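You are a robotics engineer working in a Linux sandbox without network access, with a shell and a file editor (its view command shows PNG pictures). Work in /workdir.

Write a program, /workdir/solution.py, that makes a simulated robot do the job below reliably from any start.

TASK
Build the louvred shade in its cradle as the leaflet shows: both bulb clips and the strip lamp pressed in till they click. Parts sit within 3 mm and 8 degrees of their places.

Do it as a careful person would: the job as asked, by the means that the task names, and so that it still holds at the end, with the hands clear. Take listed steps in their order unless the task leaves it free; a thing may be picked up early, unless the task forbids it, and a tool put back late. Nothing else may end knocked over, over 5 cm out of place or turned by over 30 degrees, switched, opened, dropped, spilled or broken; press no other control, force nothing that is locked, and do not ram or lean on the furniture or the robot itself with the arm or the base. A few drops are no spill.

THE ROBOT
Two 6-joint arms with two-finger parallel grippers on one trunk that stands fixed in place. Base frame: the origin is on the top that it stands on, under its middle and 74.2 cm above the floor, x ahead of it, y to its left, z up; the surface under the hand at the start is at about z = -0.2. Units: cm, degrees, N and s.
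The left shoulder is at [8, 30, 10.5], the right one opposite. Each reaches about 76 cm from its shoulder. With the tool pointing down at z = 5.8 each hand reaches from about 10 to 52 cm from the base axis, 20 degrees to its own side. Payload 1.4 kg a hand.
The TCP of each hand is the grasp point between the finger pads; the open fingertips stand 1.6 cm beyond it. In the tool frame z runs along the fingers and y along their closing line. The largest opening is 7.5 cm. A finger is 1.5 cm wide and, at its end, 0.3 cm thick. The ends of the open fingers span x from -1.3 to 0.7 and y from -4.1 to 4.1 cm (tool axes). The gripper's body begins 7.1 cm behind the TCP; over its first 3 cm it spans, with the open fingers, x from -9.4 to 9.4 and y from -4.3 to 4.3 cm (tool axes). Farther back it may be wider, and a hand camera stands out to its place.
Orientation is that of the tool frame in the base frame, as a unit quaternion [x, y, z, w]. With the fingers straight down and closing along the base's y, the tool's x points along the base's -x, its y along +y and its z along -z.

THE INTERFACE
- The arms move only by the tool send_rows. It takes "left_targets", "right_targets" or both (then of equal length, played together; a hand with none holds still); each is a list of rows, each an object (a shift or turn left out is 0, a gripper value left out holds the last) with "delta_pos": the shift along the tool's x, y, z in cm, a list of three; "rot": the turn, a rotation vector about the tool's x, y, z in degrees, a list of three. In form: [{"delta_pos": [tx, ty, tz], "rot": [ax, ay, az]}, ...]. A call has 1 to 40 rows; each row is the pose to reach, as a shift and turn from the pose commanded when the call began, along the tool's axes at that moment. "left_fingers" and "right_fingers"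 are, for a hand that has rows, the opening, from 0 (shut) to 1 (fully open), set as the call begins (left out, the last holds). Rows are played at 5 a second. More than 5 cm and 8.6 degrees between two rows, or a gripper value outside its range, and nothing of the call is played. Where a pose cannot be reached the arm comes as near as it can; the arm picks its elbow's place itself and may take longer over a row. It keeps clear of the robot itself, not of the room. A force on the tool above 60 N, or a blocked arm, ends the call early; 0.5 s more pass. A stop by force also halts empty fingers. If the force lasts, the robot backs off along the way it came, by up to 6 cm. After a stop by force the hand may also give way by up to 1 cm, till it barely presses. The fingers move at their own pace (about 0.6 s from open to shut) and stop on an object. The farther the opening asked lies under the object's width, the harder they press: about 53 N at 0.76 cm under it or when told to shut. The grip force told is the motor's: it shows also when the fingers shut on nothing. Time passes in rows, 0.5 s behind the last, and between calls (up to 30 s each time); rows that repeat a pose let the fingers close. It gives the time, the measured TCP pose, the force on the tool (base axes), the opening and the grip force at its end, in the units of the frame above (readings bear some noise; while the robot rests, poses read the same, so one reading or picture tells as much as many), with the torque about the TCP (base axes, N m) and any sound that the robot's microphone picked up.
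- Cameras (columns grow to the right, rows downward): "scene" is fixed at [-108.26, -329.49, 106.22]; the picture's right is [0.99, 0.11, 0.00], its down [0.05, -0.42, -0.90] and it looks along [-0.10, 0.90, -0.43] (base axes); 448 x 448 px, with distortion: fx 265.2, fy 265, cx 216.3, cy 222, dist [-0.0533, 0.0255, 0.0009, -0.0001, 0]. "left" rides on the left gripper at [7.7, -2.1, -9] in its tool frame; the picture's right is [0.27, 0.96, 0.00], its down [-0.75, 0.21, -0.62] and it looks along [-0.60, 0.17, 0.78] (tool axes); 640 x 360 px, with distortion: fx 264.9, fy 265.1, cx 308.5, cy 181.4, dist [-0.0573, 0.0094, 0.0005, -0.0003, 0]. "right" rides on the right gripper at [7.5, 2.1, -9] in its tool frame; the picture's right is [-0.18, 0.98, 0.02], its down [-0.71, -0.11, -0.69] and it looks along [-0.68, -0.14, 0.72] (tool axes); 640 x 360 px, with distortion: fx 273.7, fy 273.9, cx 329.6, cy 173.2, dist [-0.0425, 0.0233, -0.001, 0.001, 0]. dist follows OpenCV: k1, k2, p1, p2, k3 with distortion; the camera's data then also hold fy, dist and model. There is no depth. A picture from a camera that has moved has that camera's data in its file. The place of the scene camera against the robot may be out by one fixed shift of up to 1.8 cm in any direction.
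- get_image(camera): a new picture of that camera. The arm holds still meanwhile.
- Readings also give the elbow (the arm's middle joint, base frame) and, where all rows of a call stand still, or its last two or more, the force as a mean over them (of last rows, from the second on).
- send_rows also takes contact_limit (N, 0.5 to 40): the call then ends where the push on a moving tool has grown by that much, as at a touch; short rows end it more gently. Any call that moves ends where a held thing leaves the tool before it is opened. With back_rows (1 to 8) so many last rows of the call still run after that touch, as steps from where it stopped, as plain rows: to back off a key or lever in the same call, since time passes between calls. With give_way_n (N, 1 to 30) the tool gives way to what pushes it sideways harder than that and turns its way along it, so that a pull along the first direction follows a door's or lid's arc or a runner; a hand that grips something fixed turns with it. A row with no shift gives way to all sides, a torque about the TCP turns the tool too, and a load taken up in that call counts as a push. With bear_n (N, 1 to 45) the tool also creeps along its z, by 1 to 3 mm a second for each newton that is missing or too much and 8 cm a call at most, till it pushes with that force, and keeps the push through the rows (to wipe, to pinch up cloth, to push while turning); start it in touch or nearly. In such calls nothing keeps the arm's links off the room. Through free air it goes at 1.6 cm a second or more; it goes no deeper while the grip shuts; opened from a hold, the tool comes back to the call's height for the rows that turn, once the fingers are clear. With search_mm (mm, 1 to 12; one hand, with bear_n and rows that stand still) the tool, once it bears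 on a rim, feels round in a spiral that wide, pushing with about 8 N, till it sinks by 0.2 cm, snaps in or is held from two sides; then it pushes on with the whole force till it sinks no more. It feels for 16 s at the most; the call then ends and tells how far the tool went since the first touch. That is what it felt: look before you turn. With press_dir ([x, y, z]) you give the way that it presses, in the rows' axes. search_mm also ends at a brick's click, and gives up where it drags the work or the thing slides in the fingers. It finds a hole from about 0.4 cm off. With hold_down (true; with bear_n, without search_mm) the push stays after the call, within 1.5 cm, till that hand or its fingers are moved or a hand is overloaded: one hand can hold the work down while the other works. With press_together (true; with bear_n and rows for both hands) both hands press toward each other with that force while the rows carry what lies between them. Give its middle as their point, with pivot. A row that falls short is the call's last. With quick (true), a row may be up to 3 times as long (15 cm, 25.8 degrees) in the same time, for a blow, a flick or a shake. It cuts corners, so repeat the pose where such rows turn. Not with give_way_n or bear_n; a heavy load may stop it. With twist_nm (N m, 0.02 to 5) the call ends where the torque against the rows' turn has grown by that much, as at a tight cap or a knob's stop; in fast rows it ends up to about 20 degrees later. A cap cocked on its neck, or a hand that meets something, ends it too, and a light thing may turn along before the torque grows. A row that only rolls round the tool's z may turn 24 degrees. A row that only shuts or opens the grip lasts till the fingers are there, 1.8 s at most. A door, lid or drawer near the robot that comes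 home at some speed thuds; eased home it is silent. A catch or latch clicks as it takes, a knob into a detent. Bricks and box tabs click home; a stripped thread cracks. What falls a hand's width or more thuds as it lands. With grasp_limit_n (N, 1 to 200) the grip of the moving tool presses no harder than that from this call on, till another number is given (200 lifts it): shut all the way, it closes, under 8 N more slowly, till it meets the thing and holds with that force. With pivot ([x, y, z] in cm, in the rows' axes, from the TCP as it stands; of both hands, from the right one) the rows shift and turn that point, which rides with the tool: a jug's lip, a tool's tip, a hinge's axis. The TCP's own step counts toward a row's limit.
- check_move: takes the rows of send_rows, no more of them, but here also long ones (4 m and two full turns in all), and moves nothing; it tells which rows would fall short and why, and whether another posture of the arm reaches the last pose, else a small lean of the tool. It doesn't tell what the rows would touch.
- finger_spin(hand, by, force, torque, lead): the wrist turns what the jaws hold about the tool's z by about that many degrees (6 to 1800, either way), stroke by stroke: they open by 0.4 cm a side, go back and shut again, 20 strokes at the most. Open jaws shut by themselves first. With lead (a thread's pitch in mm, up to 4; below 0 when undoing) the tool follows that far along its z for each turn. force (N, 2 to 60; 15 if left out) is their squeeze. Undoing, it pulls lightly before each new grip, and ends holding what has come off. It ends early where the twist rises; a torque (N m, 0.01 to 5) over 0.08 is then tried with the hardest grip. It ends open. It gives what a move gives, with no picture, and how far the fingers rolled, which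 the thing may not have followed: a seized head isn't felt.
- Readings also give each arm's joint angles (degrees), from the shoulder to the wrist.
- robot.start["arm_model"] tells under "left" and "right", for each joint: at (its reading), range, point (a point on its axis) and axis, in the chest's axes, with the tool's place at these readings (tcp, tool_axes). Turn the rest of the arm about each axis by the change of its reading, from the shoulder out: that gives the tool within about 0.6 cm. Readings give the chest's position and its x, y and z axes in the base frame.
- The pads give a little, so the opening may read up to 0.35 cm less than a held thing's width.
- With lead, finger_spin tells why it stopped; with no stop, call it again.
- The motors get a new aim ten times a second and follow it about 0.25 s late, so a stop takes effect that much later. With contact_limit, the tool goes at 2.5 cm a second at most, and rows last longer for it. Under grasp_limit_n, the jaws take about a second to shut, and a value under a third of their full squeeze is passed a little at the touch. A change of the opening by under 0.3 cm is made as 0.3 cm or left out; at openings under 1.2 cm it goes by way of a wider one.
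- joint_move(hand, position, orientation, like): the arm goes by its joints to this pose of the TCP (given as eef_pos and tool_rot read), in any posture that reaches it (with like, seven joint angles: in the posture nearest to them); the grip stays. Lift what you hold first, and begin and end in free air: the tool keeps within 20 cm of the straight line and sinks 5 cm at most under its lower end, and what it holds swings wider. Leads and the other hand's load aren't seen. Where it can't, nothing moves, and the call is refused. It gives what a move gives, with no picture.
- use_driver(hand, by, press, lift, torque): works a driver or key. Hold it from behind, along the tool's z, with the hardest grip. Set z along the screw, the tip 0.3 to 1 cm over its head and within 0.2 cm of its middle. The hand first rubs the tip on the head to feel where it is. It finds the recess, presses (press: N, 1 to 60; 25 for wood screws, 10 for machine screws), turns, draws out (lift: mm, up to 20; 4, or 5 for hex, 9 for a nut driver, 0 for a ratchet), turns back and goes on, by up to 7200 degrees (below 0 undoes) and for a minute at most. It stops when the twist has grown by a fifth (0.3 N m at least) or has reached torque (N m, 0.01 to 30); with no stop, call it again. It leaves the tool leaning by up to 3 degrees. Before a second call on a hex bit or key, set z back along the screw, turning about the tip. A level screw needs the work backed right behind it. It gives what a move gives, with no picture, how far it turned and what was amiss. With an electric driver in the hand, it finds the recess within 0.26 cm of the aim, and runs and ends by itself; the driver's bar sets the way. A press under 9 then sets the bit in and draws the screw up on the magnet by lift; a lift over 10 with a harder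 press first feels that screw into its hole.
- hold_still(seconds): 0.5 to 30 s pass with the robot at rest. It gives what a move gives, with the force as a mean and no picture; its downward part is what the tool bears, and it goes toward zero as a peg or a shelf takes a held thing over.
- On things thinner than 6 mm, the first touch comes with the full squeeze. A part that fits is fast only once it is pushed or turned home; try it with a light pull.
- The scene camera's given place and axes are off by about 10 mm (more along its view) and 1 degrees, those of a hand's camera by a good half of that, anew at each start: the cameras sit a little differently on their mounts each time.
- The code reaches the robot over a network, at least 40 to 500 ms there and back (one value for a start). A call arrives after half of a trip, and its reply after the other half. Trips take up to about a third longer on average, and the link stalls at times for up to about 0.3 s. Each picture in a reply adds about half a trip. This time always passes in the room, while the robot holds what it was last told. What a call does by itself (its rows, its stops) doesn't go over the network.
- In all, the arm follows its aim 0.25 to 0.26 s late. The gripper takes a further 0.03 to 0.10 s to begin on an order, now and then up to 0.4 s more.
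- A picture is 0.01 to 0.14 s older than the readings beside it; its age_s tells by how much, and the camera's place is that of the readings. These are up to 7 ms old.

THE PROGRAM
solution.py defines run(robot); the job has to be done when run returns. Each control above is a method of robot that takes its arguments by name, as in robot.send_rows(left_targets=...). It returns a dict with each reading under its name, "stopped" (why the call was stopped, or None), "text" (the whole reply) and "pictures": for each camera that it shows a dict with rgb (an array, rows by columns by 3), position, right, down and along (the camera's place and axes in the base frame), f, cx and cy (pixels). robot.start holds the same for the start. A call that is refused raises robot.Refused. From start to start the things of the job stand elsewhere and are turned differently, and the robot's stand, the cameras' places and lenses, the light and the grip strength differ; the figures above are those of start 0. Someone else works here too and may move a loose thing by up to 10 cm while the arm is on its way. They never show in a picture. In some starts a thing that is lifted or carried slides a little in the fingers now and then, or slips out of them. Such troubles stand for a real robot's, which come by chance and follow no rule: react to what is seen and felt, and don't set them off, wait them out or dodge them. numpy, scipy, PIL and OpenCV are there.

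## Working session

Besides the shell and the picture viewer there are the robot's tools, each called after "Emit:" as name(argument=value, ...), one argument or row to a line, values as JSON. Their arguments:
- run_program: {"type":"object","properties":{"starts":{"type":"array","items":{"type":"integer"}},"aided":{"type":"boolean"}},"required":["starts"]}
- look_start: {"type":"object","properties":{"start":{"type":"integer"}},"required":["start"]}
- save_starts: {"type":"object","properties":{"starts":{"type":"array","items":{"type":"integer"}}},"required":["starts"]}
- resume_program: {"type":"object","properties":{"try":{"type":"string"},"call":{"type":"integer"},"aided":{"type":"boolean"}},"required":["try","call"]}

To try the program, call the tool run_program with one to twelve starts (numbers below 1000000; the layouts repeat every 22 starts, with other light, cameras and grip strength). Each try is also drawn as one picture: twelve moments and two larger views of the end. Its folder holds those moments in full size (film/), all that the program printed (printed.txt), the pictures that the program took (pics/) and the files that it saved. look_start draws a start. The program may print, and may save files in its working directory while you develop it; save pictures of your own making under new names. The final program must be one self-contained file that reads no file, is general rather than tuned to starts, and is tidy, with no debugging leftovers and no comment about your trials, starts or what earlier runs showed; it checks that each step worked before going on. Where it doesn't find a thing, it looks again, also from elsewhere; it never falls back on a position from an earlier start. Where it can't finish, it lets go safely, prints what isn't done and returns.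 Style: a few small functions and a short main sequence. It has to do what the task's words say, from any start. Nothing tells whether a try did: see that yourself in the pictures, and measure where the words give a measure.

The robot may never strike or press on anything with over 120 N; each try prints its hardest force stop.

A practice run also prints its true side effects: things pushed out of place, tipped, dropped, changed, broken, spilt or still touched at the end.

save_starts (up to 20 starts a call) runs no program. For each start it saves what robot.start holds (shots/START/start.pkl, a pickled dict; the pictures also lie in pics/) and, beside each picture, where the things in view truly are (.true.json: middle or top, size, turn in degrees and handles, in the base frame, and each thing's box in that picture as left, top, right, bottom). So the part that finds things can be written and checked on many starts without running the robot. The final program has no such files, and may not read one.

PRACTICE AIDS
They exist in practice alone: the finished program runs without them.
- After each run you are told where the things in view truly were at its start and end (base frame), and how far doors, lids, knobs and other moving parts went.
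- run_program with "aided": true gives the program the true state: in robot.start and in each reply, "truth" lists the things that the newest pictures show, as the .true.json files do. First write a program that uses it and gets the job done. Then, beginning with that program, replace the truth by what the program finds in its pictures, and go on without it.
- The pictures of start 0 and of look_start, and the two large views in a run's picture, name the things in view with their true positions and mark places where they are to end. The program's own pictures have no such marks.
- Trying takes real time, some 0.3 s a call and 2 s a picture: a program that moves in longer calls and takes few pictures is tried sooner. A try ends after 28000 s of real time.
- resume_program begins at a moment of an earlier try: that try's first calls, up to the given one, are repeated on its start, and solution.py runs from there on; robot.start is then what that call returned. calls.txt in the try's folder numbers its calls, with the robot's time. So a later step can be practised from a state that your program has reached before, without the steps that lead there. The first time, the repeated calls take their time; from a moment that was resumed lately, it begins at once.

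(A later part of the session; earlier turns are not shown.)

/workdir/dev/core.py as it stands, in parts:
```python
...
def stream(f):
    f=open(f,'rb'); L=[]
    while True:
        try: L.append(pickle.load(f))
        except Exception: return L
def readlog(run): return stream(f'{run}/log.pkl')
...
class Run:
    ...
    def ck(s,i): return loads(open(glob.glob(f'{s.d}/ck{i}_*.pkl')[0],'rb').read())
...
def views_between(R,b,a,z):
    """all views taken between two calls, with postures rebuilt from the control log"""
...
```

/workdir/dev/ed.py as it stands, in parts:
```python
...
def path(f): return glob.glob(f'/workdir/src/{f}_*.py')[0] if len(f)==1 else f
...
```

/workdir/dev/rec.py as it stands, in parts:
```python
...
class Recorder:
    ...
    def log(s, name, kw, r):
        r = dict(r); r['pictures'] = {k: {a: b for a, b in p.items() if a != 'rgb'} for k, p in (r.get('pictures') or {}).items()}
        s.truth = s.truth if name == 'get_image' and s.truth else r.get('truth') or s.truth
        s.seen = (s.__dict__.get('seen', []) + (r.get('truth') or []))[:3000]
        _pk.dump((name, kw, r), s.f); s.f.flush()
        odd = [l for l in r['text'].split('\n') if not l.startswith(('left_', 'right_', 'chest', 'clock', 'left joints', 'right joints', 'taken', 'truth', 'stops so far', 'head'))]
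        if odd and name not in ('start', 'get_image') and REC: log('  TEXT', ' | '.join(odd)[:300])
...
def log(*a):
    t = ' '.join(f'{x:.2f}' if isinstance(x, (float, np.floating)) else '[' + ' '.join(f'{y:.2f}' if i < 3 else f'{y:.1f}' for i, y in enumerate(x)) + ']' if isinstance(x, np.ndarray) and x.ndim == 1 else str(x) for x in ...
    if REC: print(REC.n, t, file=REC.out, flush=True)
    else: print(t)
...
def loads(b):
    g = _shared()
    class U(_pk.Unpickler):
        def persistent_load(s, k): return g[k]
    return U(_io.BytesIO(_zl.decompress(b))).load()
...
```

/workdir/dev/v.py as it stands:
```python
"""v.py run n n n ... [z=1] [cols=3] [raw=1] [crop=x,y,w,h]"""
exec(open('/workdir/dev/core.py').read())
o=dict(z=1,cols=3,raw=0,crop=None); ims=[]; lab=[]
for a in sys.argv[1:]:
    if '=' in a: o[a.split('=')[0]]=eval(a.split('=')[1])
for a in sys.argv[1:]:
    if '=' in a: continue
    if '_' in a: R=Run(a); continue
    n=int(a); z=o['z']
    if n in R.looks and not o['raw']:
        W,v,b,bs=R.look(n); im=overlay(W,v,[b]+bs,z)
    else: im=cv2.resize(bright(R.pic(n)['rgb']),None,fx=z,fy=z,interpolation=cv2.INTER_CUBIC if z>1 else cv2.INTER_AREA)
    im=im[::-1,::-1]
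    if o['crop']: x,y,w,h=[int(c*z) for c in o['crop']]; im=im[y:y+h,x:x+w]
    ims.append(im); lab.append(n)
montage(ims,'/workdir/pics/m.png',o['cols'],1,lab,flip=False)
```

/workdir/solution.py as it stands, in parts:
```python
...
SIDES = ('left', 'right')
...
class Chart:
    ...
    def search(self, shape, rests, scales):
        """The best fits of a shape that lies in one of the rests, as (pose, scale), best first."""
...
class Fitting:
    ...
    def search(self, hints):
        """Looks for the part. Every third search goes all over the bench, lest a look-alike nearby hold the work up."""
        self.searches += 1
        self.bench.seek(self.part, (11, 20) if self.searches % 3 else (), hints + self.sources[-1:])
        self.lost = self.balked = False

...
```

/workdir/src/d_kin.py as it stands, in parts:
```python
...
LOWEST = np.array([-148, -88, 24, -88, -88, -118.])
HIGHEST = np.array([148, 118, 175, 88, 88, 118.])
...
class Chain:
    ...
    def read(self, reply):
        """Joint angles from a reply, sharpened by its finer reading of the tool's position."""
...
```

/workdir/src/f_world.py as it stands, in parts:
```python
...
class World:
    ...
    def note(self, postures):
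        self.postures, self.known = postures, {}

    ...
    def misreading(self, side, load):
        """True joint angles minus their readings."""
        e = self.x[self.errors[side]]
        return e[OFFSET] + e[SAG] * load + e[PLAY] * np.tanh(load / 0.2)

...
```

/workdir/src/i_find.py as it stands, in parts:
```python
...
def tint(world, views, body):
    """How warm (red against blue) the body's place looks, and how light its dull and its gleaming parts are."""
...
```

View /workdir/pics/m.png

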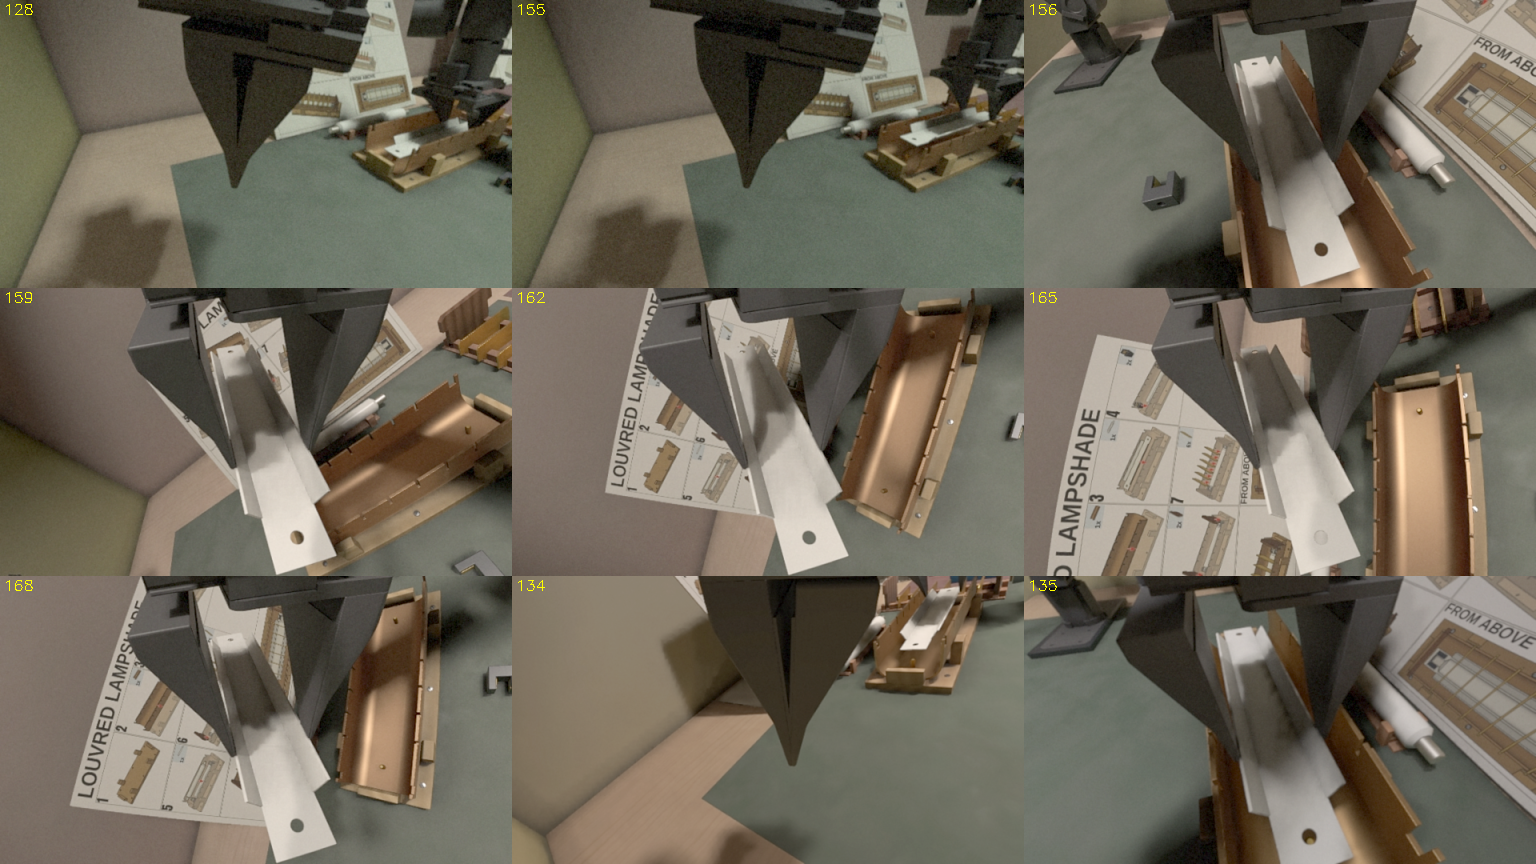

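```bash
cd /workdir && N=$(awk '$4=="get_image" && $1>321 && $1<339 {printf $1" "}' runs/047_start226/calls.txt | cut -d' ' -f1-7); echo $N; python dev/v.py 047_start226 312 314 $N cols=3 z=0.8; cat > dev/t71.py <<'EOF'
exec(open('/workdir/dev/core.py').read())
R=Run(sys.argv[1]); a,b=map(int,sys.argv[2:4])
np.set_printoptions(precision=1,suppress=True,linewidth=150)
for c in stream(R.d+'/ctl.pkl'):
    if a<=c['n']<=b: print(c['n'],c['side'],'r',c['r'],'aim-r',c['aims'][-1]-c['r'])
EOF
python dev/t71.py 047_start226 311 322; head -26 runs/047_start226/log.txt | cut -c1-150 | grep -i "cradle\|rack\|cheek"
```

```text
324 326 328 330 332 334 336
311 right r [ 3.1 49.3 37.  82.8  0.  87.8] aim-r [ 0.2  2.2 -1.7  5.8 -0.7  0.8]
313 right r [ 3.5 52.1 38.7 82.7 -0.9 88.3] aim-r [ 0.4  1.2 -0.3  4.6 -0.7  0.7]
315 right r [ 3.2 53.5 37.9 82.7 -0.5 87.9] aim-r [-0.2 -1.9  1.3  2.3  0.4 -0.4]
316 right r [ 3.1 54.1 37.9 82.7 -0.8 88.3] aim-r [-0.3 -2.6  1.3  2.2 -0.7  0.4]
317 right r [ 3.1 53.4 39.6 82.7 -0.8 88. ] aim-r [-0.3 -1.8 -0.4  2.3 -0.7  0.7]
318 right r [ 3.4 54.  38.3 82.8 -0.8 86.8] aim-r [ 0.1 -0.1 -5.6  4.8 -0.3  1.2]
319 right r [ 3.4 54.  38.5 82.4 -0.8 86.5] aim-r [ 0.1 -0.4 -0.4  0.2 -0.   0.2]
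320 right r [ 3.4 54.  38.5 82.3 -0.8 86.5] aim-r [ 0.1 -0.4 -0.4  0.3  0.   0.2]
321 right r [ 3.1 54.1 34.3 82.7 -0.8 83.6] aim-r [-0.1 -0.2 -3.3  5.5 -0.   2.3]
322 right r [  20.6   11.6   71.3   34.6   35.3 -100.9] aim-r [ 0.4 -1.5  0.6 -1.1  0.9 -0.8]
66 find cradle 0.65 0.27 [35.30 -1.21 1.90]
66 cradle [35.30 -1.21 -0.00 -0.0 0.0 -84.7] 1.08 [-1.61 14.84 0.00 0.0 0.0 0.0]
69 find rack 0.42 0.27 [40.98 -24.74 3.74]
69 find cheek 0.63 0.38 [29.68 -25.76 3.93]
69 find cheek 0.66 0.38 [52.23 -23.82 3.94]
```

View /workdir/pics/m.png

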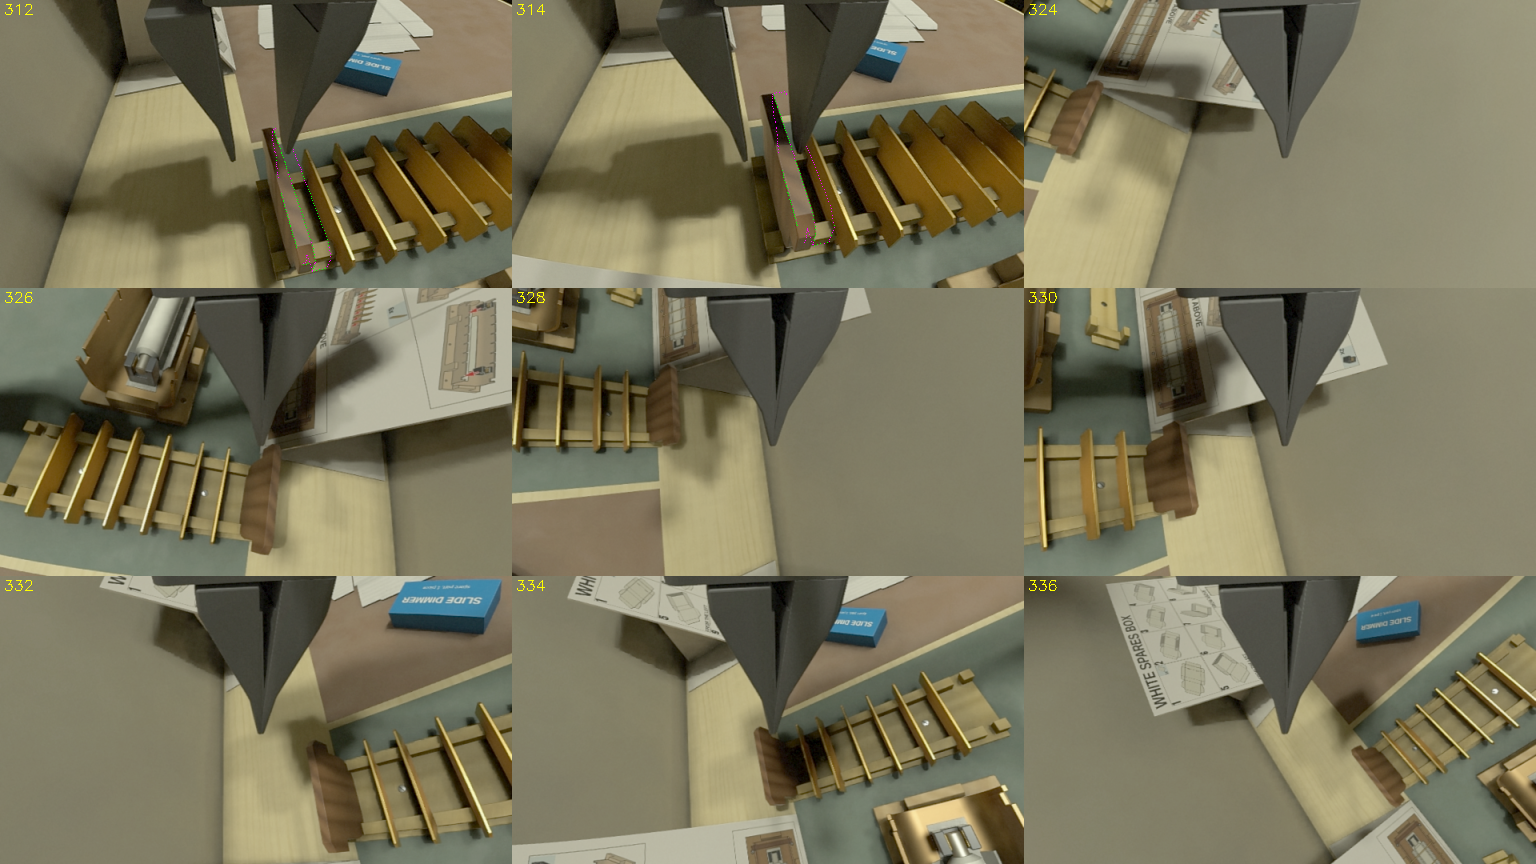

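```bash
cd /workdir && cmp solution.py bak/solution_043.py && cat src/d_kin.py && grep -n "def misreading" -A8 src/f_world.py && cat > dev/t72.py <<'EOF'
"""joints that stay far behind their aims near a limit"""
exec(open('/workdir/dev/core.py').read())
np.set_printoptions(precision=1,suppress=True,linewidth=170)
for d in sorted(glob.glob('/workdir/runs/0[34]*_start*')):
    if not os.path.exists(d+'/ctl.pkl') or not glob.glob(d+'/ck0_*'): continue
    C=stream(d+'/ctl.pkl'); out={}
    for c in C:
        e=c['aims'][-1]-c['r']
        for j in (3,4,5):
            if (e[j]>2.6 and c['r'][j]>HIGHEST[j]-12) or (e[j]<-2.6 and c['r'][j]<LOWEST[j]+12): out.setdefault((c['side'],j),[]).append((c['n'],c['r'],e[j]))
    if out:
        try: b=loads(open(glob.glob(d+'/ck0_*')[0],'rb').read())
        except Exception as ex: b=None
        for (s,j),L in out.items():
            print(os.path.basename(d),s,j,len(L),'n',L[0][0],'r',L[0][1][3:],'e',round(L[0][2],1),'rs',np.array([l[1][j] for l in L[:5]]),'mis',b and b.world.misreading(s,0)[j].round(1))
EOF
python dev/t72.py | head -70
```

```text
# ---------------------------------------------------------------- kinematics

UPPER_ARM, FOREARM, WRIST, CRANK = 26.4, 25.224, 7.4, 13.76
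TOOL = np.array([4.4, 0, 16.63])
LINKS = [((0, 0, 0), 'z', 0), ((2, 0, 0), 'y', 0), ((0, 0, UPPER_ARM), 'y', -CRANK),
         ((0, 0, FOREARM), 'y', CRANK), ((0, 0, WRIST), 'x', 0), ((0, 0, 0), 'z', 0)]
MASSES = np.array([0, 1.4, 1.0, 0.45, 0.4, 0.7])
MASS_CENTRES = np.array([0, 13, 12, 6, 1, 7.])
LOWEST = np.array([-148, -88, 24, -88, -88, -118.])
HIGHEST = np.array([148, 118, 175, 88, 88, 118.])
LEANS = np.radians([0, 1, 2, 3, 4, 6, 8, 11, 15, 30])
STIFFNESS = np.radians([80, 80, 80, 10, 10, 10])    # N m per degree


class Chain:
    """The joints of one arm, with the same sense of turning for both arms."""

    def __init__(self, side):
        self.side = side
        self.sign = 1 if side == 'right' else -1
        self.base = np.array([6, -30 * self.sign, 10.5])

    def links(self, q):
        """The pose of each link."""
        frames, T = [], pose(self.base)
        for (offset, axis, bias), angle in zip(LINKS, q):
            step = turn(axis, angle + bias)
            step[:3, 3] = offset
            T = T @ step
            frames.append(T)
        return np.array(frames)

    def tool(self, q):
        return self.links(q)[-1] @ pose(TOOL)

    def screws(self, q, about=np.zeros(3)):
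        """Per joint, the shift of the point `about` and the turn that one degree gives (6 x 6)."""
        frames = self.links(q)
        axes = frames[range(6), :3, ['xyz'.index(axis) for _, axis, _ in LINKS]]
        return np.c_[np.radians(cross(axes, about - frames[:, :3, 3])), axes].T

    def weight(self, q):
        """The torque of the arm's own weight on each joint (N m)."""
        frames = self.links(q)
        force = np.outer(MASSES, [0, 0, -9.81])
        centre = frames[:, :3, 3] + frames[:, :3, 2] * MASS_CENTRES[:, None]
        wrench = np.cumsum(np.c_[np.degrees(force), cross(centre, force)][::-1], 0)[::-1]
        return np.sum(wrench * self.screws(q).T, 1) / 100

    def solve(self, T, error):
        """Joint angles for tool poses (... x 4 x 4), and by how much the tool has to lean outwards to get there."""
        R, tip = T[..., :3, :3], T[..., :3, 3] - self.base
        wrist = tip - R @ TOOL
        heading = np.arctan2(wrist[..., 1:2], wrist[..., :1])
        c, s = np.cos(heading), np.sin(heading)
        ahead, aside = c * R[..., 0, :] + s * R[..., 1, :], c * R[..., 1, :] - s * R[..., 0, :]
        pitch = np.arctan2(ahead[..., 2:], R[..., 2, 2:]) % (2 * np.pi)
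        tip, wrist = (p[..., 2:] + 1j * (c * p[..., :1] + s * p[..., 1:2] - 2) for p in (tip, wrist))
        reach = tip + (wrist - WRIST * np.exp(1j * pitch) - tip) * np.exp(-1j * LEANS)
        elbow = np.arccos(np.clip((abs(reach) ** 2 - UPPER_ARM ** 2 - FOREARM ** 2) / (2 * UPPER_ARM * FOREARM), -1, 1))
        shoulder = np.angle(reach / (UPPER_ARM + FOREARM * np.exp(1j * elbow)))
        q = [heading, shoulder, elbow, pitch - LEANS - shoulder - elbow, -np.arcsin(np.clip(aside[..., 2:], -1, 1)),
             np.arctan2(aside[..., :1], aside[..., 1:2])]
        q = np.degrees(np.stack(np.broadcast_arrays(*q), -1)) + [0, 0, CRANK, -CRANK, 0, 0]
        first = np.argmax((q[..., 2] > LOWEST[2] + error[2]) & (q[..., 3] < HIGHEST[3] + error[3]) | (LEANS > 0.5), -1)
        return np.take_along_axis(q, first[..., None, None], -2)[..., 0, :], np.degrees(LEANS[first])

    def read(self, reply):
        """Joint angles from a reply, sharpened by its finer reading of the tool's position."""
        j = reply[self.side + '_joint angles']
        q = np.array([self.sign * j[0], j[1], j[3], j[4], self.sign * (j[5] - 90), self.sign * j[6]])
        p = self.tool(q)[:3, 3]
        J = np.radians(self.screws(q, p)[:3])
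        return q + J.T @ np.linalg.solve(J @ J.T + 0.03 * np.eye(3), reply[self.side + '_eef_pos'] - p)


110:    def misreading(self, side, load):
111-        """True joint angles minus their readings."""
112-        e = self.x[self.errors[side]]
113-        return e[OFFSET] + e[SAG] * load + e[PLAY] * np.tanh(load / 0.2)
114-
115-    def base(self, side):
116-        return self.pose(self.stand) @ pose(self.x[self.errors[side][BASE]])
117-
118-    def mount(self, side):
032_start129 left 3 30 n 627 r [ 85.5  -1.  -42.3] e 2.7 rs [85.5 86.1 85.9 86.  85.9] mis 1.9
036_start163 left 3 2 n 27 r [ 83.   45.3 -89.9] e 2.6 rs [83.  82.7] mis 3.5
037_start171 right 3 1 n 292 r [84.1 13.8 54.8] e 4.2 rs [84.1] mis 1.1
041_start182 right 3 2 n 334 r [82.8  0.3 88.5] e 3.6 rs [82.8 82.7] mis 3.2
041_start185 left 3 1 n 29 r [ 82.7  38.1 -79.8] e 2.9 rs [82.7] mis 3.9
046_start207 left 3 1 n 29 r [ 82.7  38.1 -80.1] e 3.0 rs [82.7] mis 3.8
047_start226 right 3 5 n 311 r [82.8  0.  87.8] e 5.8 rs [82.8 82.7 82.8 82.7 82.6] mis 2.3
047_start229 left 3 2 n 27 r [ 83.   45.3 -90.4] e 2.6 rs [83.  82.7] mis 4.3
```

```bash
cd /workdir && cat > dev/t73.py <<'EOF'
"""highest pitch reading by roll"""
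exec(open('/workdir/dev/core.py').read())
np.set_printoptions(precision=1,suppress=True,linewidth=170)
D=[]
for d in sorted(glob.glob('/workdir/runs/0*_start*')):
    if not os.path.exists(d+'/ctl.pkl'): continue
    for c in stream(d+'/ctl.pkl'):
        try:
            if c['aims'][-1][3]>82: D.append([c['side']=='right',c['n'],*c['r'][3:],c['aims'][-1][3]])
        except Exception: pass
D=np.array(D); print(len(D))
for s in (0,1):
    for lo in range(-120,120,10):
        E=D[(D[:,0]==s)&(D[:,4]>=lo)&(D[:,4]<lo+10)]
        if len(E):
            i=E[:,2].argmax(); k=(E[:,5]-E[:,2]).argmax()
            print(s,lo,len(E),(E[:,1]>64).sum(),'max r',E[i,2:],'max lag',E[k,2:])
EOF
python dev/t73.py
```

```text
3430
0 -120 4 4 max r [  87.5   16.5 -115.6   87.7] max lag [  86.9   16.1 -115.1   87.8]
0 -110 12 12 max r [  85.5   -0.9 -100.3   86. ] max lag [  81.8   33.8 -102.9   83.2]
0 -100 213 14 max r [ 86.3  45.2 -90.2  85.8] max lag [ 83.   45.3 -90.4  85.6]
0 -90 282 11 max r [ 86.7  45.2 -88.3  85.8] max lag [ 82.7  38.1 -80.1  85.7]
0 -80 101 11 max r [ 86.3  38.1 -79.5  85.7] max lag [ 82.7  38.2 -79.6  85.8]
0 -70 4 4 max r [ 83.8  23.3 -65.5  84.9] max lag [ 83.8  23.3 -65.5  84.9]
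0 -60 10 10 max r [ 84.1  33.6 -50.7  85.1] max lag [ 84.1  33.6 -50.7  85.1]
0 -50 55 55 max r [ 86.1  -0.6 -41.8  90. ] max lag [ 86.1  -0.6 -41.8  90. ]
0 -40 2 2 max r [ 83.3  29.  -36.5  84.1] max lag [ 82.6  32.7 -30.4  83.5]
0 -30 2 2 max r [ 84.4  23.8 -24.7  85.5] max lag [ 84.4  23.8 -24.7  85.5]
0 -20 1 1 max r [ 83.7  40.9 -15.4  84.6] max lag [ 83.7  40.9 -15.4  84.6]
0 -10 1 1 max r [82.6 17.3 -6.9 83.3] max lag [82.6 17.3 -6.9 83.3]
0 0 10 10 max r [86.5 -0.6  7.8 87.3] max lag [83.8 -0.5  7.7 85. ]
0 10 27 27 max r [86.6 -1.5 12.  87.6] max lag [82.9 -1.  16.8 84.4]
0 20 12 12 max r [84.9  1.9 28.1 86.6] max lag [83.6 -0.1 28.7 85.6]
0 30 7 7 max r [86.8 -0.1 39.5 87.1] max lag [82.2  7.3 37.2 83.3]
0 40 36 36 max r [87.5 10.9 45.  88.6] max lag [85.3 12.5 49.6 87. ]
0 50 9 9 max r [86.8 10.1 53.5 88.4] max lag [86.8 10.1 53.5 88.4]
0 60 10 10 max r [ 84.6 -30.6  63.8  85.6] max lag [83.6 11.6 67.7 85. ]
0 70 19 19 max r [84.2 41.3 76.7 84.2] max lag [81.6 41.1 76.6 83.5]
0 80 135 11 max r [ 86.6 -38.1  89.5  85.9] max lag [ 81.3 -12.6  84.   82.5]
0 90 226 18 max r [ 86.7 -38.2  90.4  85.9] max lag [ 84.6 -38.1  90.2  85.9]
0 100 93 5 max r [ 85.8 -38.4 100.3  86.3] max lag [ 84.8 -38.1 100.2  86. ]
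1 -120 4 4 max r [  87.1   14.  -115.2   86.9] max lag [  87.    14.1 -115.3   88.1]
1 -110 130 33 max r [  85.4   38.1 -100.1   85.8] max lag [  82.3    3.3 -100.5   83.9]
1 -100 196 24 max r [ 86.1  38.2 -90.2  86.1] max lag [ 81.2  15.  -94.8  83.1]
1 -90 194 43 max r [ 87.3  -0.2 -82.1  88.3] max lag [ 82.   36.7 -84.   83.5]
1 -80 81 81 max r [ 87.  -12.2 -77.9  87.6] max lag [ 80.3  40.6 -76.2  82.1]
1 -70 15 15 max r [ 84.2  38.8 -69.1  84.7] max lag [ 82.2  26.  -60.6  83.9]
1 -60 16 16 max r [ 87.   -0.2 -52.9  87.7] max lag [ 84.2  -6.  -58.2  86.4]
1 -50 13 13 max r [ 86.2  -9.4 -42.1  87.1] max lag [ 80.7  25.7 -46.5  82.3]
1 -40 1 1 max r [ 81.7  36.3 -36.2  82.2] max lag [ 81.7  36.3 -36.2  82.2]
1 -30 10 10 max r [ 86.3   9.8 -22.6  87.5] max lag [ 86.3   9.8 -22.6  87.5]
1 -20 12 12 max r [ 85.5  12.1 -19.4  86.8] max lag [ 83.9  12.3 -15.7  85.3]
1 -10 2 2 max r [82.   1.1 -0.3 82.7] max lag [81.5  1.2 -0.5 82.3]
1 0 7 7 max r [86.2 -2.   9.3 86.8] max lag [ 81.1 -12.5   2.2  82. ]
1 10 90 90 max r [87.2 -2.7 16.4 87.7] max lag [87.  -6.8 17.1 89.5]
1 20 140 140 max r [87.7 -2.4 25.3 88.5] max lag [ 81.1 -20.2  23.8  82.6]
1 30 237 237 max r [87.4  0.2 33.2 88.1] max lag [83.2 -1.  34.8 86.8]
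1 40 101 101 max r [ 87.5 -12.9  45.4  88.8] max lag [ 86.8 -13.5  45.5  89.5]
1 50 29 29 max r [85.9 14.6 52.7 85.7] max lag [84.1 13.8 54.8 88.3]
1 60 20 20 max r [ 85.6 -29.8  60.3  86.2] max lag [ 81.5 -22.8  64.3  82.7]
1 70 115 19 max r [ 86.5 -38.2  79.1  86.8] max lag [ 83.8 -38.8  77.7  85. ]
1 80 524 253 max r [87.7  1.3 83.3 88.6] max lag [82.8  0.  87.8 88.6]
1 90 212 19 max r [87.4 10.6 92.7 88.3] max lag [ 81.1 -36.7  95.4  82.6]
1 100 10 10 max r [ 84.9  30.4 103.1  85.4] max lag [ 81.1 -18.1 101.   82.2]
```

```bash
cd /workdir && cat > dev/t74.py <<'EOF'
"""release rounds: openings asked and reached whenever the fingers were blocked while opening"""
exec(open('/workdir/dev/core.py').read())
import re
tot=0
for d in sorted(glob.glob('/workdir/runs/0*_start*')):
    k=int(os.path.basename(d)[:3])
    if not (int(sys.argv[1])<=k<=int(sys.argv[2])) or not os.path.exists(d+'/log.pkl'): continue
    L=readlog(d); tot+=1
    m=re.search(r"'call': (\d+)",open(d+'/solution.py').read()); n0=int(m[1]) if m else 0
    steps=[(int(a),b) for a,b in re.findall(r'^(\d+) === \d+ (\w+)',open(d+'/log.txt').read(),re.M)]
    for s in SIDES:
        ev=[(n+n0,e[1][s+'_fingers']*7.5,e[2][s+'_finger_gap'],e[2][s+'_grip_force'],e[2][s+'_tool_rot']) for n,e in enumerate(L) if e[0]=='send_rows' and e[1].get(s+'_fingers') is not None and s+'_finger_gap' in e[2]]
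        i=1
        while i<len(ev)-1:
            if ev[i][2]<ev[i][1]-0.12:
                j=i; txt=''
                while j<len(ev)-1 and ev[j][2]<ev[j][1]-0.12:
                    txt+=f' +{ev[j][2]-ev[i-1][2]:.2f}/{ev[j+1][3]:.0f}'; j+=2
                lean=np.degrees(np.arccos(-Rotation.from_quat(ev[i][4]).as_matrix()[2,2]))
                print(os.path.basename(d),[b for a,b in steps if a<ev[i][0]][-1:],ev[i][0],f'w {ev[i-1][2]} lean {lean:.0f}',txt); i=j
            else: i+=1
print(tot)
EOF
python dev/t74.py 34 47
```

```text
036_start154 ['reflector'] 140 w 4.68 lean 10  +0.31/7
036_start163 ['reflector'] 122 w 4.94 lean 2  +0.23/7 +0.34/0
037_start165 ['reflector'] 162 w 4.77 lean 1  +0.30/0
037_start167 ['reflector'] 171 w 4.58 lean 1  +0.26/59 +0.41/0
037_start170 ['reflector'] 119 w 4.73 lean 3  +0.17/14 +0.17/9 +0.40/0
037_start172 ['reflector'] 119 w 4.86 lean 1  +0.39/0
037_start173 ['lamp'] 278 w 2.39 lean 22  +0.95/0
037_start173 ['reflector'] 137 w 4.85 lean 1  +0.37/0
037_start174 ['reflector'] 127 w 4.59 lean 3  +0.41/0
040_start166 ['reflector'] 175 w 4.96 lean 1  +0.29/0
041_start176 ['reflector'] 144 w 4.69 lean 10  +0.21/11 +0.35/0
041_start177 ['reflector'] 162 w 4.4 lean 2  +0.32/55
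041_start180 ['reflector'] 171 w 5.04 lean 2  +0.36/0
041_start182 ['reflector'] 118 w 5.2 lean 4  +0.40/0
041_start183 ['reflector'] 118 w 4.51 lean 3  +0.31/5
041_start184 ['reflector'] 152 w 4.85 lean 4  +0.40/0
041_start185 ['reflector'] 132 w 4.96 lean 2  +0.31/0
041_start186 ['reflector'] 129 w 5.02 lean 3  +0.13/16 +0.41/0
042_start179 ['reflector'] 121 w 4.77 lean 1  +0.13/13 +0.29/2
042_start179 ['clip'] 197 w 3.81 lean 12  +0.00/52
042_start187 ['reflector'] 181 w 4.78 lean 1  +0.32/0
042_start189 ['lamp'] 255 w 2.27 lean 10  +0.95/0
042_start189 ['reflector'] 113 w 4.57 lean 1  +0.29/7
042_start190 ['reflector'] 141 w 5.04 lean 2  +0.42/0
042_start191 ['reflector'] 117 w 5.04 lean 1  +0.37/0
042_start193 ['reflector'] 157 w 5.02 lean 4  +0.32/0
042_start196 ['reflector'] 123 w 4.62 lean 3  +0.13/15 +0.30/6
042_start197 ['reflector'] 117 w 5.17 lean 3  +0.35/0
046_start198 ['reflector'] 121 w 4.68 lean 2  +0.36/0
046_start205 ['reflector'] 115 w 4.56 lean 3  +0.33/0
046_start205 ['lamp'] 242 w 2.27 lean 9  +0.69/0
046_start207 ['reflector'] 126 w 4.96 lean 3  +0.33/0
046_start227 ['reflector'] 120 w 4.56 lean 2  +0.32/6
046_start249 ['reflector'] 119 w 4.53 lean 3  +0.25/10 +0.42/0
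047_start205 ['reflector'] 120 w 4.56 lean 3  +0.25/53 +0.35/0
047_start205 ['lamp'] 258 w 2.27 lean 9  +0.82/0
047_start220 ['reflector'] 119 w 4.64 lean 1  +0.35/7
047_start221 ['reflector'] 139 w 4.46 lean 1  +0.05/25 +0.14/18 +0.14/18 +0.28/55
047_start222 ['reflector'] 137 w 4.48 lean 4  +0.35/0
047_start223 ['reflector'] 119 w 4.78 lean 1  +0.11/21 +0.26/49
047_start223 ['clip'] 202 w 3.82 lean 12  +0.00/52
047_start224 ['reflector'] 139 w 5.02 lean 3  +0.28/0
047_start226 ['reflector'] 120 w 5.17 lean 4  +0.42/0
047_start228 ['reflector'] 141 w 4.85 lean 4  +0.17/18
047_start229 ['reflector'] 118 w 4.97 lean 3  +0.14/18 +0.14/18 +0.21/8 +0.21/7
047_start230 ['reflector'] 142 w 5.01 lean 3  +0.27/4
57
```

```bash
cd /workdir && cat dev/build.py; cat dev/x_late.py; cat dev/rec.py | sed -n 1,200p
```

```text
"""build.py final | dev [k=v ...] [ck=runs/xxx:i]"""
import sys,glob,re,base64,os
os.chdir('/workdir')
src=''.join(open(f).read() for f in sorted(glob.glob('src/*.py')))
if sys.argv[1]=='final':
    src=''.join(l for l in src.splitlines(True) if not re.match(r'\s*log(_\w+)?[( ]',l))
else:
    DEV={}; extra=''
    for a in sys.argv[2:]:
        k,v=a.split('=')
        if k=='ck':
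            r,i=v.split(':'); f=glob.glob(f'runs/{r}/ck{i}_*.pkl')[0]
            DEV.update({'from':int(i),'call':int(f.split('_')[-1][:-4]),'state':base64.b64encode(open(f,'rb').read()).decode()}); print('resume',r,DEV['call'])
        elif k=='x': extra+='\n'+open(v).read()
        else: DEV[k]=eval(v)
    src="import os; os.environ['OPENBLAS_NUM_THREADS']='1'\n"+src+open('dev/rec.py').read()+f'DEV = {DEV!r}\n'+extra
compile(src,'solution.py','exec'); open('solution.py','w').write(src)
def _late(s):
    for a in s.arms:
        a.take_in(s.robot.start); a.settle()
_run1 = _run
def _run(robot):
    Bench.make_room = _late
    _run1(robot)
_fi = Fitting.__init__
def _fi2(f, b, part, seat):
    _fi(f, b, part, seat)
    if SEATS.index(seat) == DEV['from']: f.world.put(part, None, f.place(4), LOOSE); f.lost = True
Fitting.__init__ = _fi2


import pickle as _pk, time as _tm, traceback as _tb, io as _io, base64 as _b64, zlib as _zl
cv2.setNumThreads(1)
np.set_printoptions(precision=2, suppress=True, linewidth=250)
REC = None
class Recorder:
    def __init__(s, robot, n=0):
        s.r = robot; s.start = robot.start; s.Refused = robot.Refused; s.f = open('log.pkl', 'wb'); s.n = n; s.truth = []; s.out = open('log.txt', 'w'); s.views = open('looks.pkl', 'wb'); s.log('start', {}, s.start)
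    def log(s, name, kw, r):
        r = dict(r); r['pictures'] = {k: {a: b for a, b in p.items() if a != 'rgb'} for k, p in (r.get('pictures') or {}).items()}
        s.truth = s.truth if name == 'get_image' and s.truth else r.get('truth') or s.truth
        s.seen = (s.__dict__.get('seen', []) + (r.get('truth') or []))[:3000]
        _pk.dump((name, kw, r), s.f); s.f.flush()
        odd = [l for l in r['text'].split('\n') if not l.startswith(('left_', 'right_', 'chest', 'clock', 'left joints', 'right joints', 'taken', 'truth', 'stops so far', 'head'))]
        if odd and name not in ('start', 'get_image') and REC: log('  TEXT', ' | '.join(odd)[:300])
    def __getattr__(s, name):
        if name.startswith('__'): raise AttributeError(name)
        def call(**kw):
            r = getattr(s.r, name)(**kw); s.n += 1; s.log(name, kw, r); return r
        return call
def log(*a):
    t = ' '.join(f'{x:.2f}' if isinstance(x, (float, np.floating)) else '[' + ' '.join(f'{y:.2f}' if i < 3 else f'{y:.1f}' for i, y in enumerate(x)) + ']' if isinstance(x, np.ndarray) and x.ndim == 1 else str(x) for x in a)
    if REC: print(REC.n, t, file=REC.out, flush=True)
    else: print(t)
def log_found(w, b, score, least, state):
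    w.restore(state); log('find', b.kind.name, score, least, w.middle(b) if b.home is not None else '')
def log_trouble(t):
    log('TROUBLE', t); DEV['troubles'] = DEV.get('troubles', 99) - 1
    if DEV['troubles'] < 0: raise SystemExit('too many troubles')
def log_truth(f):
    tr = [t for t in REC.truth if t['name'].endswith('trough')]; ps = [t for t in REC.truth if t['name'].endswith(f.part.kind.name) or f.part.kind.name in t['name']]
    if not tr or not ps: return ''
    m = apply(inv(f.world.pose(f.world.stand)), f.world.middle(f.part)); p = min(ps, key=lambda t: norm(t['centre'] - m)); t = tr[0]
    if p is t: return f"T{t['centre']} {t['yaw']} {t['tilt']}"
    R = getattr(f.world, 'gauge', np.eye(3)) @ f.world.pose(f.base)[:3, :3]; s = f.world.scale
    d = (np.array(p['centre']) - t['centre']) @ R + [-f.seat.x * s, 0, (RIM / 2 - f.seat.z - f.part.shape.middle[2]) * s]
    return f"T({d[0]:.2f} {d[1]:.2f} {d[2]:.2f} y{(p['yaw'] - t['yaw'] + 90) % 180 - 90:.0f} t{p['tilt']})"
def overlay(world, view, things, z=1.5, g=0.6):
    im = cv2.resize(np.uint8(255 * (np.arange(256) / 255) ** g)[view.rgb], None, fx=z, fy=z, interpolation=cv2.INTER_CUBIC)
    for t in things:
        o = Outline(world, view, t, 6)
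        for (u, v), m in zip(o.uv, o.marks()):
            cv2.circle(im, (int((u + .5) * z), int((v + .5) * z)), 1 if z > 1.6 else 0, (0, 255, 0) if m > 0.3 else (255, 0, 255), -1)
    return im
def _shared():
    g = {k: v for k, v in globals().items() if isinstance(v, (Kind, Shape)) or isinstance(v, type) and v.__module__ == Kind.__module__}
    g.update({k + '.shape': v.shape for k, v in list(g.items()) if isinstance(v, Kind)}); g.update({f'HAND{k}': v for k, v in HAND.items()}); g['robot'] = REC
    return g
def dumps(o):
    ids = {id(v): k for k, v in _shared().items() if v is not None}; b = _io.BytesIO()
    class P(_pk.Pickler):
        def persistent_id(s, o): return ids.get(id(o))
    P(b).dump(o); return _zl.compress(b.getvalue(), 1)
def loads(b):
    g = _shared()
    class U(_pk.Unpickler):
        def persistent_load(s, k): return g[k]
    return U(_io.BytesIO(_zl.decompress(b))).load()
def log_view(world, views, body, beside, scores, start):
    log('  view', body.kind.name, np.array(scores[:3]), *([f'{max(scores[3:]):.2f}' + '!' * int(np.argmax(scores) > 2)] if scores[3:] else []), *[np.array([world.support([view], b) for b in [body] * (len(views) > 1) + list(beside)]) for view in views])
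    k = world.known; world.known = {}; world.before = (start[0], start[1].astype(np.float32))
    for i, view in enumerate(views):
        pic = dict(f=view.focal[0], fy=view.focal[1], cx=view.centre[0], cy=view.centre[1], dist=view.lens)
        if REC: _pk.dump((REC.n - len(views) + 1 + i, dumps((world, view.side, pic, view.postures, body, beside))), REC.views); REC.views.flush()
    world.known = k; world.before = None
_Bench, _run, _fit = Bench, run, Fitting.run
def _fitrun(f, *a_):
    i = SEATS.index(f.seat)
    if i < DEV.get('from', 0) or i in DEV.get('skip', ()): return
    for v in [a.model for a in f.arms]: v.rgb = None; v.edges = Edges(0, 0, 0, v.edges.free, 0)
    f.world.known = {}; open(f'ck{i}_{REC.n}.pkl', 'wb').write(dumps(f.bench)); log(f'=== {i}', f.part.kind.name, f'cpu {_tm.process_time():.0f}')
    if i >= DEV.get('to', 99): raise SystemExit('end of the test')
    return _fit(f, *a_)
Fitting.run = _fitrun
_bfit = Bench.fit
Bench.fit = lambda b, kind: alike(b.parts, kind) and _bfit(b, kind)
_alike, DONE = alike, []
alike = lambda things, *kinds: [t for t in _alike(things, *kinds) if not any(t is d or isinstance(t, Seat) and t == d for d in DONE)]
_look, _survey, VIEWS = Arm.look, Bench.survey, []
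def _lookrec(a):
    v = _look(a)
    if VIEWS is not None and 'state' not in DEV: VIEWS.append((REC.n, v))
    return v
def _surveyrec(b):
    global VIEWS
    _survey(b); _pk.dump([(n, v.side, v.postures, v.wobble) for n, v in VIEWS], open('survey.pkl', 'wb')); VIEWS = None
    pairs = [(m, min((t['centre'] for t in REC.seen if p.kind.name in t['name']), key=lambda c: norm(c - m), default=m + 9)) for p in b.parts + [b.packet] if p.home is not None for m in [b.world.middle(p)]]
    pairs = np.array([p for p in pairs if norm(p[0] - p[1]) < 3.5])
    if len(pairs) > 4: pairs -= pairs.mean(0); pairs[..., 2] = 0; g = Rotation.align_vectors(pairs[:, 1], pairs[:, 0])[0]; b.world.gauge = g.as_matrix(); log('gauge', g.as_rotvec(degrees=True))
    for a in b.arms: log('lag', a.lag[:6].round(2).tolist(), a.lag[12:])
Arm.look, Bench.survey = _lookrec, _surveyrec
_play = Arm.play
def _playrec(a, aims, gap=None):
    r0, a0 = a.reading, a.aim
    _play(a, aims, gap)
    _pk.dump(dict(n=REC.n, side=a.side, r0=r0, a0=a0, aims=np.array(aims), r=a.reading, w=a.chain.weight(a.reading), held=a.held and a.held.kind.name, bias=a.lag), open('ctl.pkl', 'ab'))
Arm.play = _playrec
def run(robot):
    global REC
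    REC = Recorder(robot, DEV.get('call', 0))
    if 'state' in DEV:
        b = loads(_b64.b64decode(DEV['state']))
        Bench.__init__ = lambda s, r: s.__dict__.update(b.__dict__); Bench.survey = Bench.make_room = lambda s: None; DONE.extend(x for f in b.fitted for x in (f.part, f.seat))
    try: _run(REC)
    except SystemExit as e: print(e)
    except Exception: print(_tb.format_exc()[-900:]); log(_tb.format_exc())
    log(f'END cpu {_tm.process_time():.0f}')
```

```bash
cd /workdir && cat > solution.py <<'EOF'
import numpy as np
def run(robot):
    def go(g,rows,tag):
        kw={} if g is None else dict(right_fingers=g/7.5)
        r=robot.send_rows(right_targets=rows,**kw)
        print(tag,g,r['clock'],r['right_finger_gap'],r['right_grip_force'],r['right_eef_pos'],[(t['name'][-9:],t['centre']) for t in r.get('truth',[]) if t['name'].endswith(('reflector','trough'))],[l for l in r['text'].split('\n') if not l.startswith(('left','right','chest','clock','truth','head'))][:3])
        return r
    still=[{'delta_pos':[0,0,0]}]*4
    print(robot.start['right_finger_gap'])
    go(robot.start['right_finger_gap']-0.05,still,'ease')
    go(None,[{'delta_pos':[0,0,-z]} for z in (0.3,0.6,1,1,1)],'up')
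    go(None,[{'delta_pos':[0,0,-z]} for z in (1,2,3,3,3)],'up')
EOF
```

```text
(no output)
```

Emit:
resume_program(
  try="047_start229",
  call=118,
  aided=true,
)

```text
start 229: the program ran to its end; ended at 270 s after 3 calls; force stops 0; side effects: tr reflector is still touched; picture: runs/048_start229/film.png
truly, at the start (base frame, cm): slotted trough middle [27.3, 28.7, 2.1], turned -175.0 degrees; reflector strip middle [14.0, 5.4, -0.1], turned -82.0 degrees; brass louvre middle [34.7, -28.0, 1.1], turned 4.0 degrees; brass louvre middle [37.8, -27.8, 1.1], turned 4.0 degrees; brass louvre middle [40.7, -27.7, 1.1], turned 4.0 degrees; brass louvre middle [44.0, -27.4, 1.1], turned 4.0 degrees; brass louvre middle [46.9, -27.3, 1.1], turned 4.0 degrees; walnut end cheek middle [28.5, -28.5, 3.0], turned 4.0 degrees; walnut end cheek middle [50.1, -27.0, 3.0], turned 4.0 degrees; strip lamp middle [45.4, -0.3, 1.5], turned -86.0 degrees; dimmer packet middle [34.9, -43.6, 0.5], turned -2.0 degrees; white spares box inner wall middle [38.5, -53.6, -0.6], turned to 0.0 degrees (shut 90.0, open 0.0); white spares box wall top middle [38.1, -56.3, -0.6], turned to 0.0 degrees (shut 90.0, open 0.0); white spares box front wall middle [37.7, -58.9, -0.6], turned to -0.0 degrees (shut 90.0, open 0.0); leaflet middle [59.0, 0.9, 12.5], turned -85.0 degrees; white spares box left front ear middle [50.6, -60.6, -0.6], turned to -0.0 degrees (shut 90.0, open 0.0)
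truly, at the end (base frame, cm): slotted trough middle [34.1, -4.0, 3.3], turned 94.0 degrees; reflector strip middle [33.7, -4.4, 4.0], turned -86.0 degrees; walnut end cheek middle [28.5, -28.5, 3.0], turned 4.0 degrees; walnut end cheek middle [50.1, -27.0, 3.0], turned 4.0 degrees; strip lamp middle [45.4, -0.3, 1.5], turned -86.0 degrees; leaflet middle [59.0, 0.9, 12.5], turned -85.0 degrees; dimmer packet middle [34.9, -43.6, 0.5], turned -2.0 degrees; white spares box inner wall middle [38.5, -53.6, -0.6], turned to 0.0 degrees (shut 90.0, open 0.0)
truly, parts that move: white spares box inner wall turns from 90 (shut) to 0 (open) degrees: 0 at the start, 0 to 0 on the way, 0 at the end; white spares box wall top turns from 90 (shut) to 0 (open) degrees: 0 at the start, 0 to 0 on the way, 0 at the end; white spares box front wall turns from 90 (shut) to 0 (open) degrees: -0 at the start, -0 to -0 on the way, -0 at the end; white spares box left front ear turns from 90 (shut) to 0 (open) degrees: -0 at the start, -0 to -0 on the way, -0 at the end; white spares box right side turns from 90 (shut) to 0 (open) degrees: 0 at the start, 0 to 0 on the way, 0 at the end
5.11
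ease 5.0600000000000005 266.7 4.97 9.7 [33.88, -9.77, 3.5] [('ed trough', [34.2, -4.0, 3.3])] []
up None 268.3 4.97 10.2 [33.77, -9.84, 3.62] [('ed trough', [34.1, -4.0, 3.3])] []
up None 269.9 4.97 9.8 [33.53, -10.14, 6.2] [('ed trough', [34.1, -4.0, 3.3])] []
```

```bash
cd /workdir && cp solution.py dev/x_ease.py && cp bak/solution_043.py solution.py
```

```text
(no output)
```

```bash
cd /workdir && cat dev/t58.py; nproc; cat > dev/t75.py <<'EOF'
"""tint of the reflector's place in the check views: empty, just fitted, at the end"""
exec(open('/workdir/dev/core.py').read())
import re
from multiprocessing import Pool
def one(d):
    try:
        R=Run(os.path.basename(d)); t=open(d+'/log.txt').read()
        cs=[(int(n),k,int(c)) for n,k,c in re.findall(r'^(\d+) check (\w+) (\d+)',t,re.M)]
        out=''; n2=int(re.search(r'^(\d+) === 2',t,re.M)[1])
        for n,k,c in cs:
            if k=='trough' and n<n2 or k=='reflector':
                b=R.ck(2 if n<=n2 else 12); w=b.world
                vs=views_between(R,b,n-16,n)[-c:]; w.note(vs[-1].postures)
                wa,du,gl=tint(w,vs,b.parts[1])
                out+=f" | {'empty' if k=='trough' else 'in' if n<=n2 else 'end'}{c} {wa:.2f} {gl:.1f}"
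        return os.path.basename(d)+out
    except Exception as e: return None
with Pool(6) as p:
    for r in p.map(one,sorted(glob.glob('/workdir/runs/04[1267]_*'))):
        if r: print(r)
EOF
time python dev/t75.py
```

```text
import re,glob,numpy as np,collections
S=collections.defaultdict(list)
for f in sorted(glob.glob('/workdir/runs/0[34]*_start*/log.txt')):
    r=int(f.split('/')[3][:3])
    if r<35: continue
    for l in open(f):
        m=re.match(r'(\d+) check (\w+) (\d) \[(.*?)\] \[(.*?)\] ?(.*)',l)
        if not m: continue
        sup=np.array(m[4].split(),float); off=np.array(m[5].split(),float); plate=m[2] in('cheek','louvre')
        e=np.linalg.norm(np.maximum(abs(off)-([.1,0,0] if plate else .15),0)) if sup.max()>.15 else 9
        t=re.match(r'T\((\S+) (\S+) (\S+)',m[6]); te=np.linalg.norm([float(x) for x in t.groups()]) if t else None
        S[m[2],m[3]].append((e,te))
        if plate and (e>.22 and m[3]!='2' or te and te>.25): print(f.split('/')[3],l.strip()[:110],f'e={e:.2f}')
for k,v in sorted(S.items()):
    g=np.array([e for e,t in v if t is None or t<.25]); print(k,len(v),len(g),np.percentile(g,[50,90,97,100]).round(2),(g>.25).sum())
2
041_start169 | empty2 0.37 0.6 | in2 0.01 2.8 | end4 0.00 0.0
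041_start176 | empty2 0.26 0.7 | in2 -0.02 2.9 | end4 0.00 0.0
041_start177 | empty2 0.27 0.6 | in2 0.00 2.1 | end4 0.00 0.0
041_start178 | empty2 0.37 0.7 | in2 0.02 2.4 | end4 0.00 0.0
041_start180 | empty2 0.29 0.8 | in2 -0.01 3.0 | end4 0.00 0.0
041_start181 | empty2 0.24 1.2 | in2 0.00 2.0 | end4 0.00 0.0
041_start182 | empty2 0.32 0.8 | in2 -0.01 2.8 | end4 0.00 0.0
041_start183 | empty2 0.26 0.8 | in2 0.01 1.7 | end4 0.04 1.0
041_start184 | empty2 0.34 0.7 | in2 -0.01 2.7 | end4 0.00 1.2
041_start185 | empty2 0.45 0.4 | in2 0.00 2.0 | end4 0.00 0.0
041_start186 | empty2 0.32 0.9 | in2 0.00 2.3 | end4 0.14 0.4
042_start179 | empty2 0.28 0.7 | in2 0.01 2.4 | end4 0.08 1.4
042_start187 | empty2 0.26 0.9 | in2 0.01 1.5 | end4 0.05 0.9
042_start188 | empty2 0.27 1.0 | in2 -0.01 2.3 | end4 0.00 0.0
042_start189 | empty2 0.36 0.6 | in2 0.01 2.1 | end4 0.00 0.0
042_start190 | empty2 0.35 0.3 | in2 -0.01 2.7 | end4 0.00 0.0
042_start191 | empty2 0.39 0.6 | in2 0.01 2.5 | end4 0.00 0.0
042_start192 | empty2 0.28 0.6 | in2 0.01 2.2 | end4 0.04 0.6
042_start193 | empty2 0.21 1.0 | in2 -0.00 2.8 | end4 -0.01 1.1
042_start194 | empty2 0.22 1.2 | in2 0.01 2.1 | end4 0.00 0.0
042_start195 | empty2 0.30 0.6 | in2 -0.00 2.3 | end4 0.01 1.2
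042_start196 | empty2 0.39 0.4 | in2 -0.01 3.0 | end4 0.00 0.0
042_start197 | empty2 0.26 0.7 | in2 -0.01 2.5 | end4 0.00 0.0
046_start198 | empty2 0.27 0.7 | in2 0.02 1.9 | end4 0.00 0.0
046_start205 | empty2 0.23 1.0 | in2 0.01 1.8 | end4 0.00 0.0
046_start207 | empty2 0.37 0.6 | in2 0.01 2.1 | end4 0.00 0.0
046_start227 | empty2 0.24 1.0 | in2 0.02 1.7 | end4 0.00 0.0
046_start249 | empty2 0.27 1.1 | in2 0.01 2.2 | end4 0.00 0.0
047_start205 | empty2 0.22 1.0 | in2 0.01 1.7 | end4 0.02 0.9
047_start220 | empty2 0.24 0.7 | in2 0.00 2.3 | end4 0.00 0.0
047_start221 | empty2 0.26 0.7 | in2 0.07 1.4 | in4 0.18 1.5 | end4 0.00 0.0
047_start222 | empty2 0.32 0.7 | in2 0.01 2.0 | end4 -0.01 1.2
047_start223 | empty2 0.25 0.6 | in2 0.01 1.6 | end4 0.00 0.0
047_start224 | empty2 0.34 0.6 | in2 -0.00 2.5 | end4 0.00 0.0
047_start225 | empty2 0.28 1.0 | in2 0.00 2.4 | end4 0.00 0.0
047_start226 | empty2 0.31 0.7 | in2 -0.00 2.2
047_start228 | empty2 0.30 0.7 | in2 -0.02 2.8 | end4 -0.02 1.2
047_start229 | empty2 0.48 0.5 | in2 0.03 2.0 | in3 0.20 2.1
047_start230 | empty2 0.23 1.3 | in2 0.01 2.6 | end4 0.08 0.8
real	0m10.217s
user	0m14.642s
sys	0m1.774s
```

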